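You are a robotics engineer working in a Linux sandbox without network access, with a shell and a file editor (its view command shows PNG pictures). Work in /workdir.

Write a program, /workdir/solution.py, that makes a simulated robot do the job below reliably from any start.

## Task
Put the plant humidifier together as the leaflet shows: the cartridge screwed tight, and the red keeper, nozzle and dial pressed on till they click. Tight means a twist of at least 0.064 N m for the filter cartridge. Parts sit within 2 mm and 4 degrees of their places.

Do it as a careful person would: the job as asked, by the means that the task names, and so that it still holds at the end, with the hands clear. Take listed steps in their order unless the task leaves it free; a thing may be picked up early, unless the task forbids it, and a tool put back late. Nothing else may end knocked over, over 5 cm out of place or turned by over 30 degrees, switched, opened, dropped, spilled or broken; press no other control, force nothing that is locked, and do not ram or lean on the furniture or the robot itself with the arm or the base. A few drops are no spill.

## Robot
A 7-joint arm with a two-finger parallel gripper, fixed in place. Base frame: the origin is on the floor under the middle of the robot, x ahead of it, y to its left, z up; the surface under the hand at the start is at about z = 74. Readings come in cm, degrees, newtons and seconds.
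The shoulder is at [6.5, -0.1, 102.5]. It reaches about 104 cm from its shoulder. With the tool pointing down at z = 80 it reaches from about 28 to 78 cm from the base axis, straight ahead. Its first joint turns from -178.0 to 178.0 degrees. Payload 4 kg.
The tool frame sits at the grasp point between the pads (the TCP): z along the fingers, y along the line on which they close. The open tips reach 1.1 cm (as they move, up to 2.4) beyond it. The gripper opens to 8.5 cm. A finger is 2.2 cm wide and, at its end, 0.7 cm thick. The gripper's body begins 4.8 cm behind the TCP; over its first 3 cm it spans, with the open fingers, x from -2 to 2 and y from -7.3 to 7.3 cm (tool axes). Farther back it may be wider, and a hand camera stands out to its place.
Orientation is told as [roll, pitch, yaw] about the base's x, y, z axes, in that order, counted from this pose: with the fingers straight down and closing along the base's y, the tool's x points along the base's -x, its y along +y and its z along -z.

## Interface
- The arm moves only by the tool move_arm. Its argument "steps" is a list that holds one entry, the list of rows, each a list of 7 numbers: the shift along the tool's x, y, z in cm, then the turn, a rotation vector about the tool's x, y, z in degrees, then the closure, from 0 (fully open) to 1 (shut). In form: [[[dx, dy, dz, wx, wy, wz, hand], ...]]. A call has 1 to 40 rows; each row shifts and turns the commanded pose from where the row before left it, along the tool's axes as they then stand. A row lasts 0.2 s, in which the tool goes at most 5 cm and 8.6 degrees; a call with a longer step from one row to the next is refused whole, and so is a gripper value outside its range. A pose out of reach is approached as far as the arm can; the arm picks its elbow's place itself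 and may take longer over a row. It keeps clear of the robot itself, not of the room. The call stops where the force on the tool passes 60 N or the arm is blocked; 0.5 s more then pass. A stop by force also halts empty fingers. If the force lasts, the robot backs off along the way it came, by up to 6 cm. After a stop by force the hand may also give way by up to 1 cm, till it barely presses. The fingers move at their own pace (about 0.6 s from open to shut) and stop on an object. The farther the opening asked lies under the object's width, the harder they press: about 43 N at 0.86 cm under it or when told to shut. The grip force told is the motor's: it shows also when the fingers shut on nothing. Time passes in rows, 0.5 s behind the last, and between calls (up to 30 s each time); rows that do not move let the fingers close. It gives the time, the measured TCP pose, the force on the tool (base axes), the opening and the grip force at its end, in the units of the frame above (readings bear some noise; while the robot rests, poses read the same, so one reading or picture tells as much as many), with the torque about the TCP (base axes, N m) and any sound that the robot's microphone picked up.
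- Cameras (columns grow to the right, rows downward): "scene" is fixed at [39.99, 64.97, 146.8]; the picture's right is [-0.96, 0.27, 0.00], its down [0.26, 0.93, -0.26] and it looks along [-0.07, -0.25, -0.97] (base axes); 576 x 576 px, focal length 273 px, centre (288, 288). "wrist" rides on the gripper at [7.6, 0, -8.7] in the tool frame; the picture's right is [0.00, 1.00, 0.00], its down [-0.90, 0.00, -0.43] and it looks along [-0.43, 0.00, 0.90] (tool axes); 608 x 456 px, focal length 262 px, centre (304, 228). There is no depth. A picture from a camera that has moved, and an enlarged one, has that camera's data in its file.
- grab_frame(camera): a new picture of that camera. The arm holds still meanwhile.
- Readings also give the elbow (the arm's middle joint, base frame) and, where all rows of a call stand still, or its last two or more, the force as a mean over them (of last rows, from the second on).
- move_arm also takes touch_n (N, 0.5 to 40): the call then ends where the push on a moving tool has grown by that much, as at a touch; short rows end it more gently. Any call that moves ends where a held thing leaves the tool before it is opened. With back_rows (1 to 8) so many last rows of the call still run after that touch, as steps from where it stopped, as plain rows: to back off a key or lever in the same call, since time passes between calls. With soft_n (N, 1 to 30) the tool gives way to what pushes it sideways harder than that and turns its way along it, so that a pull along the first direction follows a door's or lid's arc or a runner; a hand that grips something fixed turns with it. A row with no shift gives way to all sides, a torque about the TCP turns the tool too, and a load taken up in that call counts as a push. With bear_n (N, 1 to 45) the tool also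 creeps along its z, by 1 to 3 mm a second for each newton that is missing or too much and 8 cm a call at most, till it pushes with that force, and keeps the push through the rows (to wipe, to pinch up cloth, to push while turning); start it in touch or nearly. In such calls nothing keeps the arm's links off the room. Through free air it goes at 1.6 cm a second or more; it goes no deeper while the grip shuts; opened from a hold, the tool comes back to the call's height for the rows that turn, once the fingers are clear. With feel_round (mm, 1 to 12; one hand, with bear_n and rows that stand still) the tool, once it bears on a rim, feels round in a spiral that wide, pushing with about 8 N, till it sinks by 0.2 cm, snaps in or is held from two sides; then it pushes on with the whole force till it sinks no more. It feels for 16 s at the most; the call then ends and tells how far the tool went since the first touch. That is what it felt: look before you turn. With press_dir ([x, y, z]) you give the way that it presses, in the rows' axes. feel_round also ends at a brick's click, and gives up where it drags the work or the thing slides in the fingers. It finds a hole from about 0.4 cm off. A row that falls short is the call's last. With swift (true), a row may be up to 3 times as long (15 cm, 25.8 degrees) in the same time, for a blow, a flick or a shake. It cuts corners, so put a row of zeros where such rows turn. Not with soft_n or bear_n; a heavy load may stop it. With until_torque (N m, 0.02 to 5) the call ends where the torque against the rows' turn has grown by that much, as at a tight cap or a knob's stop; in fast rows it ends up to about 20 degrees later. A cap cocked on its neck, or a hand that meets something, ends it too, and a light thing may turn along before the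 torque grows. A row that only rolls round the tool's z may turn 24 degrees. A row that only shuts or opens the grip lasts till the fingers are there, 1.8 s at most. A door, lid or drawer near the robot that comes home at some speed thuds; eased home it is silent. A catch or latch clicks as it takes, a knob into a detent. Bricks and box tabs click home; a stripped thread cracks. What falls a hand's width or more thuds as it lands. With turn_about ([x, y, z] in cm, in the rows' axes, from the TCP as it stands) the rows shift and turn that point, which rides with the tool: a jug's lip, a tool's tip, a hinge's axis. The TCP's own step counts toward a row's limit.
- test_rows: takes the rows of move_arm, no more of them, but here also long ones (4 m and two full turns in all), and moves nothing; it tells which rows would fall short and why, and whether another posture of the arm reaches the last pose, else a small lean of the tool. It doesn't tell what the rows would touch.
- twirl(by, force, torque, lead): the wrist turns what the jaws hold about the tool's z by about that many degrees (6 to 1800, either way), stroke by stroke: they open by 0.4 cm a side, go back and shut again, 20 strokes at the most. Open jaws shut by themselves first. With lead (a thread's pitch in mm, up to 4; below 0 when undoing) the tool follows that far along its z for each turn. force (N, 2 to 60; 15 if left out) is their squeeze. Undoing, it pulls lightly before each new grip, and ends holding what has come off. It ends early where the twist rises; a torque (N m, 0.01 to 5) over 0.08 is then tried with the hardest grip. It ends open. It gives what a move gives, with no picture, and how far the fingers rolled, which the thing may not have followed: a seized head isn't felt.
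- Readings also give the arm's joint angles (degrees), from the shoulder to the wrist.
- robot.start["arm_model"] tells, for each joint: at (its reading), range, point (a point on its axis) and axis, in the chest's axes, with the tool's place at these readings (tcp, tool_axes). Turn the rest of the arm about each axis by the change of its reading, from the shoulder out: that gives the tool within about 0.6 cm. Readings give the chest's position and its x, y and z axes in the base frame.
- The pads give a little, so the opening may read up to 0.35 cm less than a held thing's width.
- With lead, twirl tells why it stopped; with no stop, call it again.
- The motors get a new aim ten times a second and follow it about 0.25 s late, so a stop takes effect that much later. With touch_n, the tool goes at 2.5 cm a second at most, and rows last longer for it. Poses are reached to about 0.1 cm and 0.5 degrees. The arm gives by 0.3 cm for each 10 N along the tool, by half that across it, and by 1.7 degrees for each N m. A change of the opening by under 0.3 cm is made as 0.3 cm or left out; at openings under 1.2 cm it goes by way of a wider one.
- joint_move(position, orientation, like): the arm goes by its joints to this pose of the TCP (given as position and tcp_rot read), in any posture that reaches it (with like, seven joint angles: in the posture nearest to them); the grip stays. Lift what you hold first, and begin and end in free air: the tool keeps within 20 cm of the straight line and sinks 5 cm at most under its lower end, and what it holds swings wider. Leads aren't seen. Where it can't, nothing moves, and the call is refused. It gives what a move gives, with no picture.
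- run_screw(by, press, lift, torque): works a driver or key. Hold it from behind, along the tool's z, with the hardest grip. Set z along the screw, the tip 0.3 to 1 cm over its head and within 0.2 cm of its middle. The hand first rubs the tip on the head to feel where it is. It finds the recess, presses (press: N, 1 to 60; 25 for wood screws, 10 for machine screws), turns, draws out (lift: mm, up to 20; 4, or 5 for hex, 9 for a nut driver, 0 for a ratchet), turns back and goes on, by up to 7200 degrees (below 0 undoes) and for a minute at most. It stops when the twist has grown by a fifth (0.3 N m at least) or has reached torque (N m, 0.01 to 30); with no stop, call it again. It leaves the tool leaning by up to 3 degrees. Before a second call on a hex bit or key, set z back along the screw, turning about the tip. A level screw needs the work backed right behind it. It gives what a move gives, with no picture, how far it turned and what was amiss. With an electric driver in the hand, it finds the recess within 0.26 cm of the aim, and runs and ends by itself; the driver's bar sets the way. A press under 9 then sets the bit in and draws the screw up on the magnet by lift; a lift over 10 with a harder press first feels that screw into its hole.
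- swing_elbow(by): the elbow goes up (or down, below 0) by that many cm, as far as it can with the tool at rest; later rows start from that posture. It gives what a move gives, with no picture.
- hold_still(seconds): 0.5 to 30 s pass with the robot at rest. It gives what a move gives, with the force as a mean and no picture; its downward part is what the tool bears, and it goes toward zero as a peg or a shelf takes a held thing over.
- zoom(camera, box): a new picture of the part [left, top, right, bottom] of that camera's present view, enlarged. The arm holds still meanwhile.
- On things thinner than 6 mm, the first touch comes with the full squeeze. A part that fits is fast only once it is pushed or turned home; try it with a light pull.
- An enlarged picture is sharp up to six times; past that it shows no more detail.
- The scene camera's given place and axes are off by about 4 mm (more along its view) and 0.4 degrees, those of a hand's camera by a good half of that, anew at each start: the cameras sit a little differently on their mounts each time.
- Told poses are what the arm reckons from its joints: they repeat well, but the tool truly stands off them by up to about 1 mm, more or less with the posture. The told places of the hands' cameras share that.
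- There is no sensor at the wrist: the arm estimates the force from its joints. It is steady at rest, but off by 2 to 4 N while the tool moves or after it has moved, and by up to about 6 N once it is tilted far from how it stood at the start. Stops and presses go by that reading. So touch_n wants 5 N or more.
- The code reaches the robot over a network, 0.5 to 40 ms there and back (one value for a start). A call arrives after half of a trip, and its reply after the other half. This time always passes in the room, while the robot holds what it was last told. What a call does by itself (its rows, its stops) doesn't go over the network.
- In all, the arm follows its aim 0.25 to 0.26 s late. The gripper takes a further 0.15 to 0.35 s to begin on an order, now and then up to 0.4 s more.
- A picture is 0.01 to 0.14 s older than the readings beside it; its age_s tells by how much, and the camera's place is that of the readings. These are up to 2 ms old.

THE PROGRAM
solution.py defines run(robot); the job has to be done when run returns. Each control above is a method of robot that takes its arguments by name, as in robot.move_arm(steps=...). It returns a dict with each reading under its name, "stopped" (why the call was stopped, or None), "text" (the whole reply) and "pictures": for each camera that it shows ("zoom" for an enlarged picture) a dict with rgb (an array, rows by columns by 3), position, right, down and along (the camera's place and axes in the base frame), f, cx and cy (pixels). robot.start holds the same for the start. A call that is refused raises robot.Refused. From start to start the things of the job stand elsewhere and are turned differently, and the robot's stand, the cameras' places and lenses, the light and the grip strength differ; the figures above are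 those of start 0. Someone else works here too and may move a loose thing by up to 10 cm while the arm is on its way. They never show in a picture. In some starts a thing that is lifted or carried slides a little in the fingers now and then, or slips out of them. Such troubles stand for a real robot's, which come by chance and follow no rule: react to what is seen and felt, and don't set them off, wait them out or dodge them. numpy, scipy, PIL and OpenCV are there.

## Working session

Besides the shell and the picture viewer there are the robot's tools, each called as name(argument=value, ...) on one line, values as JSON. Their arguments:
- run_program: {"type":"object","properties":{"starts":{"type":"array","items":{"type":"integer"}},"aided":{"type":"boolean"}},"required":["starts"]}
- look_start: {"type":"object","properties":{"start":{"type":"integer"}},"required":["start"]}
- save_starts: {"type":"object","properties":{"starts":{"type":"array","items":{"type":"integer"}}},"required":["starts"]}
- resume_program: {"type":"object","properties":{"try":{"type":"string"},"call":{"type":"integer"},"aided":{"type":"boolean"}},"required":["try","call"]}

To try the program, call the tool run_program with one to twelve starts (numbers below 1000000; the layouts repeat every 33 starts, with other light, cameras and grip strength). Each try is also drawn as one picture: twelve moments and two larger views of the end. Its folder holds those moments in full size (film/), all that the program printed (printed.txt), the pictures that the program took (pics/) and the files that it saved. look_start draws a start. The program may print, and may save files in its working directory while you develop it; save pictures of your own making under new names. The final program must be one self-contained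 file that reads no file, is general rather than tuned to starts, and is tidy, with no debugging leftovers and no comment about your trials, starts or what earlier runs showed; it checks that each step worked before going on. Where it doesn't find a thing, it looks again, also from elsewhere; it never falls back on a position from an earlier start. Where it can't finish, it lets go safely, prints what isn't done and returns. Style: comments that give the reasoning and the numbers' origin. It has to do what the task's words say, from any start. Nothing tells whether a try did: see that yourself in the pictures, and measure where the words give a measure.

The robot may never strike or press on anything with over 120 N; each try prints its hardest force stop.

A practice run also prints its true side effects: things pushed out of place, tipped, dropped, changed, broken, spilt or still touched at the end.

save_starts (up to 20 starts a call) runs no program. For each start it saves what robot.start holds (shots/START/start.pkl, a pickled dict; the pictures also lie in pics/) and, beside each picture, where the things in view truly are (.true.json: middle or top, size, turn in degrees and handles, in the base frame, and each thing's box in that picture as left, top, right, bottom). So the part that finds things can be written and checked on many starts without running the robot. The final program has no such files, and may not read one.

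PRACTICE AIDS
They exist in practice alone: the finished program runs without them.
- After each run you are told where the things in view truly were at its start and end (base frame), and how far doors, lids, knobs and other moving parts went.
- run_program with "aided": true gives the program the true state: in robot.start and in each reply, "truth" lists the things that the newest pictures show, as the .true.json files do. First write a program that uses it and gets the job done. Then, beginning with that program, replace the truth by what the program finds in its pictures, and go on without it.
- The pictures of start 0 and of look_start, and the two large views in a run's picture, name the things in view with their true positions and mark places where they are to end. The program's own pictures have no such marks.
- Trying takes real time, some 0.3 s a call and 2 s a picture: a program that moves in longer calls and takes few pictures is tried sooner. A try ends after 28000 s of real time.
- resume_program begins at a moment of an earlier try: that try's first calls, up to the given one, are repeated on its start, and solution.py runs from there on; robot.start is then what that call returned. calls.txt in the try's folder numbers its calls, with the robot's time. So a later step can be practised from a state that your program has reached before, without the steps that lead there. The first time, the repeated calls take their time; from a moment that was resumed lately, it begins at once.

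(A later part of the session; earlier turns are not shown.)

```bash
cd /workdir && cat dev/e5.py dev/devtools.py dev/build.sh dev/off.py dev/e8.py dev/t_plan.py dev/t_det.py; cat dev/show.py
```

```text
VERBOSE = False
class Job:
    def __init__(self, robot):
        self.arm, self.bench = Arm(robot), Bench()
        self.kit = self.bench.kit
        self.held = self.grip = None

    def balls(self):
        balls = hand_balls(self.arm.width)
        return np.vstack([balls, placed(self.held.balls(), self.grip)]) if self.held else balls

    def go(self, goal):
        way = self.bench.route(self.arm.pose, goal, self.balls(), 2.0 if self.held else 3.5)
        stopped = self.arm.follow(way)
        if stopped: raise Trouble(stopped)
        j=self.arm.reply['joint angles']; self.arm.raise_elbow()
        if abs(j[2])>35: say('  elbow',j,self.arm.reply['joint angles'],posture(*goal))
        self.arm.rest()
        if norm(self.arm.pose[0]-goal[0])>.4: say('  go miss', self.arm.pose[0]-goal[0], self.arm.reply['joint angles'])

    def occluders(self, part):
        more = [self.held.obstacle(compose(self.arm.pose, self.grip))] if self.held and self.held is not part else []
        return self.bench.things(part) + more

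    def calibrate(self):
        base, rows, seen = self.kit['base'], [], []
        centre = base.point(LEDGE * Z)
        left = level(outward(centre) + 90)
        for distance, side, slant, facing in ((32, Z, 0, 0), (17, Z, 0, 0), (20, left, 20, 90), (20, -left, 20, -90)):
            pose = self.bench.viewpoint(centre, distance, side, slant, facing) or self.bench.viewpoint(centre, distance + 8, side, slant, facing)
            if pose is None: continue
            self.go(pose)
            view = self.arm.close_up(placed(base.balls(), base.pose)[:, :3], 1.7)
            ray = unit(centre - view.eye)
            found, support = max((fit(view, base, (base.pose[0] + d * ray, base.pose[1]), np.eye(3), [3 * Z], 0.8, self.occluders(base)) for d in (-.6, -.3, 0, .3, .6)), key=lambda r: r[1])
            at = found[0] + LEDGE * Z
            axes = view.camera[1]
            rows.append(np.hstack([np.diag([5, 5, 0.15]), -axes * [.2, .2, .5], -np.cross(np.radians(.25) * axes.T, at - view.eye).T]))
            seen.append(at - centre)
            say('  cal', at - centre, support, azimuth(found[1][:,0]), heading_and_tilt(pose[1])[0]-outward(centre))
        A, b = np.vstack(rows) / .06, np.concatenate(seen) / .06
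        x = np.linalg.solve(A.T @ A + np.eye(9), A.T @ b)
        say('  mount', x[3:6] * [.2, .2, .5], x[6:] * .25, 'base', x[:3] * [5, 5, .15], 'resid', (A @ x - b) * .06)
        self.arm.mount = compose(self.arm.mount, (x[3:6] * [.2, .2, .5], turn(x[6:] * .25)))
        self.bench.top += .15 * x[2]
        base.pose = base.pose[0] + x[:3] * [5, 5, .15], found[1]
        for p in self.kit.values():
            if p is not base: p.pose = raised(p.pose, .15 * x[2])

    def measure(self, part, around=None, margin=1.7, span=1.0):
        points = placed(part.balls(), part.pose)[:, :3] if around is None else around
        view = self.arm.close_up(points, margin)
        turns = [3 * Z] if part.name == 'base' or abs(part.axis[2]) < .5 else []
        pose, support = fit(view, part, part.pose, [X, Y], turns, span, self.occluders(part))
        say('  measure', part.name, pose[0] - part.pose[0], turn_between(part.pose[1], pose[1]), support, 'vs truth', (pose[0] - true_pose(part, TRUTH[TRUE[part.name]])[0]))
        keep(view, 'm_' + part.name, part=part.name, pose=pose)
        part.pose = pose

    def measure_grip(self, first=False):
        part, hand = self.held, self.arm.pose
        pose = compose(hand, self.grip)
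        view = self.arm.close_up(placed(part.balls(), pose)[:, :3], 1.2)
        x, y, z = hand[1].T
        if first:
            found, support = fit(view, part, pose, [.3 * X, .3 * Y], [], .4, self.occluders(part))
        else:
            ray = unit(pose[0] + pose[1][:, 2] * part.tips_at - view.eye); found, support = fit(view, part, pose, [.2 * np.cross(y, ray), .1 * y, .15 * ray], [2 * y], 0.4, self.occluders(part), hand[0])
        grip = relative(hand, found)
        say('  grip', part.name, grip[0], 'change', grip[0] - self.grip[0], turn_between(self.grip[1], grip[1]), support, 'w', self.arm.width)
        keep(view, 'g_' + part.name, part=part.name, pose=found)
        self.grip = grip

    def take(self, part, grasp_for):
        arm = self.arm
        arm.jaws(part.waist + 2 * ROOM)
        self.go(raised(grasp_for(), 4.0))
        self.measure(part)
        goal = grasp_for()
        arm.follow(poses_along(arm.pose, raised(goal, 2.0), 1.0, 4)); 
        arm.follow(poses_along(arm.pose, goal, 0.5, 4)); arm.rest()
        arm.trim(goal, .08)
        arm.jaws(part.waist - 1.0); arm.rest()
        say('  took', part.name, arm.width, arm.reply['grip_force'], 'miss', arm.pose[0] - goal[0], arm.force)
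        self.held, self.grip = part, relative(arm.pose, part.pose)
        part.pose = None
        arm.shift(2 * Z, .7)

    def take_standing(self, part, tilts=np.arange(-40, 51, 5)):
        options = []
        for tilt in tilts:
            grip = standing_grip(part, tilt)
            c1, pose = self.bench.best_hold(grip, part.pose[0], part.waist + 2 * ROOM, part)
            c2, _ = self.bench.best_hold(grip, part.seat + (.8 if part.name == 'float ring' else 0) * Z, part.waist + .7, None, part.depth + 1.5)
            options.append((c1 + c2 + abs(tilt) / 100, tilt, heading_and_tilt(pose[1])[0]))
        cost, tilt, heading = min(options)
        say('take', part.name, cost, tilt, wrap(heading - outward(part.pose[0])))
        if cost > 9: raise Trouble('no grip')
        grip = standing_grip(part, tilt)
        self.take(part, lambda: holding(grip, part.pose[0], heading))

    def bring(self):
        part, arm = self.held, self.arm
        lift = (.8 if part.name == 'float ring' else 0)
        cost, goal = self.bench.best_hold(self.grip, part.seat + lift * Z, part.waist + .7, None, part.depth + 1.5)
        heading = heading_and_tilt(goal[1])[0]
        say('bring', part.name, cost, wrap(heading - outward(goal[0])))
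        mouth = part.seat + part.depth * Z
        hover = holding(self.grip, mouth + 1.2 * Z, heading)
        obstacles = [self.bench.table, *self.bench.things()]
        ring = np.array([mouth + 1.0 * level(a) for a in range(0, 360, 45)]) + .1 * Z
        options = sorted((d + 1.3 * up + abs(a) / 200, d, a, up) for d in range(0, 13, 2) for a in range(-180, 180, 45) for up in (0, 2, 4, 7))
        for _, d, a, up in options:
            pose = hover[0] - d * level(heading + a) + up * Z, hover[1]
            if posture(*pose) is None or clearance(placed(self.balls(), pose), obstacles) < .7: continue
            view = View(arm.lens, compose(pose, arm.mount), pose, arm.width)
            if view.behind_hand(ring).any() or hidden(ring, view.eye, [part.obstacle(compose(pose, self.grip))], -.1).any(): continue
            break
        say('  peek', d, a, up)
        self.go(pose)
        self.measure_grip()
        host = self.kit['pipe'] if part.name == 'lid' else part.host
        self.measure(host, mouth, 6.5 if part.name == 'tank' else 3.2, .6)
        return heading

    def lower(self, heading):
        global VERBOSE
        part, arm = self.held, self.arm
        mouth = part.seat + part.depth * Z
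        self.go(holding(self.grip, mouth + 1.2 * Z, heading))
        arm.trim(holding(self.grip, mouth + .8 * Z, heading), .1)
        arm.trim(holding(self.grip, mouth + .4 * Z, heading))
        foot = lambda: compose(arm.pose, self.grip)[0] - part.seat
        self.bias = arm.force
        say('  above', foot(), arm.force)
        lift = (.8 if part.name == 'float ring' else -3 if part.name in ('pipe','lid') else -.3)
        stopped = arm.shift(-Z * (foot()[2] - lift), .2, touch_n=7); arm.rest()
        say('  down', foot(), arm.force - self.bias, bool(stopped))

    def press(self, wants=(6, 12, 18, 24), foot=None):
        part, arm = self.held, self.arm
        foot = foot or (lambda: compose(arm.pose, self.grip)[0] - part.seat)
        for want in wants:
            miss = want * Z - (arm.force - self.bias)
            arm.heard = ''
            d = -arm.give(miss)
            arm.shift(d, .12); arm.rest()
            say('  press', want, 'cmd', d, foot(), arm.force - self.bias, arm.width)
            if 'snap' in arm.heard: break

    def thumb(self, part):
        arm = self.arm
        top = part.seat + part.height * Z
        options = []
        for tilt in np.arange(-40, 46, 5):
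            edge = np.array([-PAD * np.sign(tilt), 0, tip_reach(0)])
            grip = edge, hand_axes(0, tilt).T
            c, pose = self.bench.best_hold(grip, top, 0, None if 0 else None, 2.5) if 0 else self.bench.cheapest([holding(grip, top + .5 * Z, h) for h in outward(top) + HEADINGS], 0, None, 2)
            options.append((c + abs(tilt) / 50, tilt, pose))
        c, tilt, pose = min(options, key=lambda o: o[0]); say('thumb', c, tilt)
        arm.shift(2 * Z); arm.jaws(0)
        self.go(raised(pose, 1.5)); arm.trim(raised(pose, .6), .1); self.bias = arm.force
        arm.shift(-1.4 * Z, .2, touch_n=6); arm.rest()
        self.press((7, 14, 21, 28, 35, 42, 48, 52), lambda: arm.pose[0] - pose[0] + .5 * Z)
        arm.shift(arm.give(arm.force - self.bias), .3); arm.shift(4 * Z); arm.jaws(5); arm.rest()
        keep(arm.close_up(top, 3), 't_' + part.name, part=part.name, pose=part.pose); print(TRUTH[TRUE[part.name]])

    def release(self, pose=None):
        part, arm = self.held, self.arm
        z = arm.pose[1][:, 2]; load = arm.force - self.bias
        if load[2] > 4: arm.shift(arm.give(load) * (1 - 2 / load[2]), .3)
        arm.jaws(part.waist + .7); arm.rest()
        part.pose = pose or (part.seat, np.eye(3)); self.held = None
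        arm.shift(Z * (part.height - part.tips_at + 2), 1.0); arm.rest()
        view = arm.close_up(placed(part.balls(), part.pose)[:, :3], 3)
        keep(view, 'r_' + part.name, part=part.name, pose=part.pose)
        t = TRUTH[TRUE[part.name]]; b = true_pose(self.kit['base'], TRUTH[TRUE['base']])
        say('  released', part.name, t['foot_top_z'], 'tilt', t['tilt'], relative(b, true_pose(part, t))[0], 'base', b[0], TRUTH[TRUE['base']]['yaw'])
        if pose is None and part.name in ('pipe', 'lid', 'tank'):
            part.place = part.place * [1, 1, 0] + Z * (t['foot_top_z'][0] - 74 + self.bench.top - part.host.pose[0][2]); part.pose = part.seat, np.eye(3)

    def stand_up(self, part, spot):
        arm, bench = self.arm, self.bench
        options = []
        for side in (1, -1):
            for tilt in np.arange(25, 66, 5) * -side:
                pose = lying_grasp(part, side, tilt)
                c1 = bench.rate(pose, part.waist + 2 * ROOM, part)
                c2, _ = bench.best_hold(relative(pose, part.pose), spot, part.waist + 1)
                options.append((c1 + c2, side, tilt))
        cost, side, tilt = min(options); say('stand', cost, side, tilt)
        self.take(part, lambda: lying_grasp(part, side, tilt))
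        cost, goal = bench.best_hold(self.grip, spot, part.waist + 1)
        heading = heading_and_tilt(goal[1])[0]
        self.go(raised(goal, 2)); self.measure_grip()
        goal = holding(self.grip, spot, heading)
        arm.trim(raised(goal, .8), .2); self.bias = arm.force
        stopped = arm.shift(-Z * 1.0, .2, touch_n=6); arm.rest()
        say('  down', compose(arm.pose, self.grip)[0] - spot, arm.force - self.bias, bool(stopped))
        self.release((spot, np.eye(3)))

    def screw(self):
        global VERBOSE
        part, arm = self.held, self.arm
        for i in range(4):
            if arm.call('twirl', by=900, force=20, torque=.078, lead=1.5): break
        self.bias = arm.force
        pickle.dump({n: p.pose for n, p in self.kit.items()}, open('state_screwed.pkl', 'wb'))

def start_job(robot):
    job = Job(robot); arm = job.arm
    note_truth(robot.start)
    sc = View(robot.start['pictures']['scene']); az = outward(sc.on_level(sc.centre, 74))
    axes = hand_axes(az, 30); arm.jump((SHOULDER*[1,1,0]+52*level(az)+Z*114-axes@CAMERA_AT, axes)); arm.rest(); arm.snap()
    for n, p in job.kit.items(): p.pose = true_pose(p, TRUTH[TRUE[n]])
    job.calibrate()
    return job

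def free_spot(job):
    best = []
    for a in np.arange(-30, 31, 3):
        for r in range(42, 66, 2):
            p = SHOULDER * [1, 1, 0] + r * level(outward(job.kit['base'].pose[0]) + a) + job.bench.top * Z
            room = clearance(np.array([[*p + Z, 0]]), job.bench.things(job.kit['cartridge']))
            mid = np.mean([q.pose[0] for q in job.kit.values()], axis=0)
            best.append((-min(room, 7) + .1 * norm(p - mid), tuple(p)))
    return np.array(min(best)[1])

def run(robot):
    job = start_job(robot)
    for n, part in list(job.kit.items())[1:]:
        if n == 'cartridge':
            job.stand_up(part, free_spot(job))
            job.take_standing(part, [0])
        else:
            job.take_standing(part)
        job.lower(job.bring())
        if part.fastening == 'screwed': job.screw()
        job.release()
        if part.fastening == 'screwed': job.arm.unwind()
        if part.fastening == 'pressed': job.thumb(part)


import pickle, time, os
from PIL import Image
np.set_printoptions(suppress=True, precision=2, linewidth=200)
VERBOSE = False
_known = {'out of reach, approached as far as the arm can','mean force','text','t','position','tcp_rot','ft_force','moment','grip_width','grip_force','joint angles','elbow','chest position','chest axes','pictures','truth','arm_model',"joints allow a turn about the tool's z of"}
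def log_call(control, arguments):
    if VERBOSE: print('   >', control, {k: (len(v[0]) if k == 'steps' else v) for k, v in arguments.items()})
def log_reply(r):
    extra = [l[:110] for l in r['text'].split('\n') if l.split(':')[0] not in _known and 'changed by as much' not in l and l.strip()]
    if VERBOSE or (extra and r['t'] > 0):
        print('   <', r['t'], r['position'], r['tcp_rot'], 'F', r.get('mean force', r['ft_force']), 'M', r['moment'], 'w', r['grip_width'], r['grip_force'], extra or '')
_count = [0]
def keep(view, name, **more):
    _count[0] += 1
    pickle.dump(dict(view={k: v for k, v in view.__dict__.items() if k in ('rgb','f','centre','camera','hand','opening')}, **more), open('k%03d_%s.pkl' % (_count[0], name.replace(' ', '_')), 'wb'))
TRUE = {'base':'humidifier base','float ring':'float ring','keeper':'float keeper','cartridge':'filter cartridge','tank':'humidifier tank','pipe':'mist pipe','lid':'tank lid','nozzle':'mist nozzle','dial':'mist dial'}
def true_pose(part, t):
    c = np.array(t['centre'], float)
    if part.name == 'base':
        axes = turn(Z * (t['yaw'] - 90)); return c - axes @ [2.4, 0, 3.0], axes
    axes = np.eye(3) if t['tilt'] == 0 else axes_along(-level(t['yaw']))
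    return c - axes[:, 2] * part.height / 2, axes
TRUTH = {}
def note_truth(r):
    TRUTH.update({t['name']: t for t in r.get('truth') or []})
def say(*a):
    print(*[('%.2f' % v if isinstance(v, float) else v) for v in a])
#!/bin/bash
# build.sh [experiment.py]  -> dev build;  build.sh final -> clean build
cd /workdir
if [ "$1" = final ]; then cat src/*.py | grep -v '#DEV' > solution.py; else cat src/*.py dev/devtools.py ${1:+dev/$1} > solution.py; fi
python3 -m py_compile solution.py
# offline helper: loads the source files into a namespace
import glob, pickle, sys, os, time
src=''.join(open(f).read() for f in sorted(glob.glob('/workdir/src/*.py')))+open('/workdir/dev/devtools.py').read()
exec(compile(src,'src','exec'))
sys.path.insert(0,'/workdir/dev')
from mont import mont
def load(f):
    d=pickle.load(open(f,'rb'))['view']; v=View.__new__(View); v.__dict__.update(d); v.eye=v.camera[0]
    if isinstance(v.hand,tuple): v.hand=placed(hand_balls(d['opening']),v.hand)
    return v
def overlay(view,part,pose,obstacles=(),k=1.0,img=None,col=(255,0,255)):
    im=cv2.resize(view.rgb,None,fx=k,fy=k,interpolation=cv2.INTER_CUBIC) if img is None else img
    o=Outline(view,part,pose,obstacles)
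    for p in o.pixels(pose):
        cv2.circle(im,(int(round((p[0]*k-.5)*16)),int(round((p[1]*k-.5)*16))),14,col,-1,cv2.LINE_AA,4)
    return im
def run(robot):
    arm = Arm(robot); note_truth(robot.start)
    sc = View(robot.start['pictures']['scene']); az = outward(sc.on_level(sc.centre, 74))
    for i, d in enumerate((44, 22, 0, -22, -44)):
        axes = hand_axes(az + d, 35); pose = SHOULDER * [1, 1, 0] + 52 * level(az + d) + Z * 114 - axes @ CAMERA_AT, axes
        if i == 0: arm.jump(pose)
        else: arm.follow(poses_along(arm.pose, pose, 4, 7))
        arm.rest(); keep(arm.snap(), 'survey', d=d)
    pickle.dump(TRUTH, open('truth.pkl', 'wb'))
exec(open('/workdir/dev/off.py').read())
import json
def truth_of(s):
    T={}
    for f in glob.glob(f'/workdir/shots/{s}/**/*.true.json',recursive=True):
        d=json.load(open(f)); d=d if isinstance(d,list) else d.get('things',d)
        for t in d: T[t['name']]=t
    return T
def bench_of(s):
    d=f'runs/014_start{s}'; b=Bench(); T=pickle.load(open(d+'/truth.pkl','rb'))
    for n,p in b.kit.items(): p.pose=true_pose(p,T[TRUE[n]])
    views=[]; tone=None
    for i in (2,1,3):
        v=load(sorted(glob.glob(d+'/k*survey.pkl'))[i]); tone=table_tone(v,tone); views.append((v,tone))
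    b.ground=Ground(views,b.kit.values(),74); return b
def carry(b,p,hand,berth):
    grip=relative(hand,p.pose); b.place(p,compose(raised(*[berthed(p,grip,berth)[0],-berthed(p,grip,berth)[1]]),grip))
if __name__=='__main__':
  for s in map(int,sys.argv[1:]):
    b=bench_of(s); base=b.base; t0=time.time()
    st=lambda: f'r={norm((base.pose[0]-SHOULDER)[:2]):.0f} box={wrap(azimuth(base.pose[1][:,0])-outward(base.pose[0])):.0f} c={b.base_cost(base.pose):.2f}'
    out=[f'{s:2d} '+st()]
    m=b.base_move(1.3)
    if m: p0=base.pose[0]; carry(b,base,m.grasp.hand,m.berth); out.append('-> '+st()+' by %.0f'%norm(p0-base.pose[0]))
    for n,p in list(b.kit.items())[1:]:
        o=n[:4]
        for i in range(4):
            m=b.next_move(p)
            if not m: o+=' NONE'; break
            o+=' %.0f'%heading_and_tilt(m.grasp.hand[1])[1]+('' if m.part is p else m.part.name)
            if m.berth is None: break
            o+='q%d'%m.berth.quarters; carry(b,m.part,m.grasp.hand,m.berth)
        out.append(o); p.pose=(p.seat,np.eye(3)); p.seated=p.done=True
    print(' | '.join(out),'%.0fs'%(time.time()-t0),flush=True)
exec(open('/workdir/dev/off.py').read())
maps=[]
for d in sorted(glob.glob('runs/014_start*'))+glob.glob('runs/006_start*'):
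    if not os.path.exists(d+'/truth.pkl'): continue
    kit=make_kit(); T=pickle.load(open(d+'/truth.pkl','rb'))
    for n,p in kit.items(): p.pose=true_pose(p,T[TRUE[n]])
    fs=sorted(glob.glob(d+'/k*survey.pkl')); tone=None; views=[]; out={n:'' for n in kit}; t0=time.time(); yaw=[]
    for i in (2,1,3,0,4):
        v=load(fs[i]); tone=table_tone(v,tone); views.append((v,tone))
        if i==2: first=tone
        for n,p in kit.items():
            S=sightings(v,p,tone,74); e=[norm((s[0]+s[1][:,2]*p.height/2-p.middle)[:2]) for s in S]
            vis=v.shows(placed(p.balls,p.pose)[:,:3],[q.obstacle() for q in kit.values() if q is not p]).mean()
            k=[j for j,x in enumerate(e) if x<.8]
            out[n]+=(str(k[0]) if k else '-' if vis<.9 else 'X(%.1f)'%min(e+[99]))+('/%d '%len(S) if len(S)>1 else ' ')
            if n=='base' and k: yaw.append(wrap(azimuth(box_heading(v,S[k[0]][0],tone)[:,0])-azimuth(p.pose[1][:,0])))
    print(d[5:],first,'%.1fs'%(time.time()-t0),np.array(yaw).round(),' | '.join(n[:3]+' '+o for n,o in out.items()))
    g=Ground(views[:3],kit.values(),74)
    im=np.dstack([(g.to_clutter<0)*255,np.clip(g.to_border*25,0,255),g.to_border*0]).astype(np.uint8)
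    for p in kit.values(): cv2.circle(im,tuple(((p.middle[:2]+120)*2).astype(int)),int(p.radius*2),(0,0,255),1)
    maps.append(im[210:470,200:480][::-1])
mont(maps,'v/a.png',5,1.2)
exec(open('/workdir/dev/off.py').read())
kit=make_kit(); ims=[]
for f in sys.argv[2:]:
    d=pickle.load(open(f,'rb')); v=load(f)
    try: im=overlay(v,kit[d['part']],d['pose'])
    except Exception as e: im=v.rgb.copy()
    cv2.putText(im,f.split('/')[-1][:-4],(5,20),0,.6,(255,255,0),1); ims.append(im)
c=int(sys.argv[1]); mont(ims,'/workdir/v/a.png',c,min(1,3/c))
```

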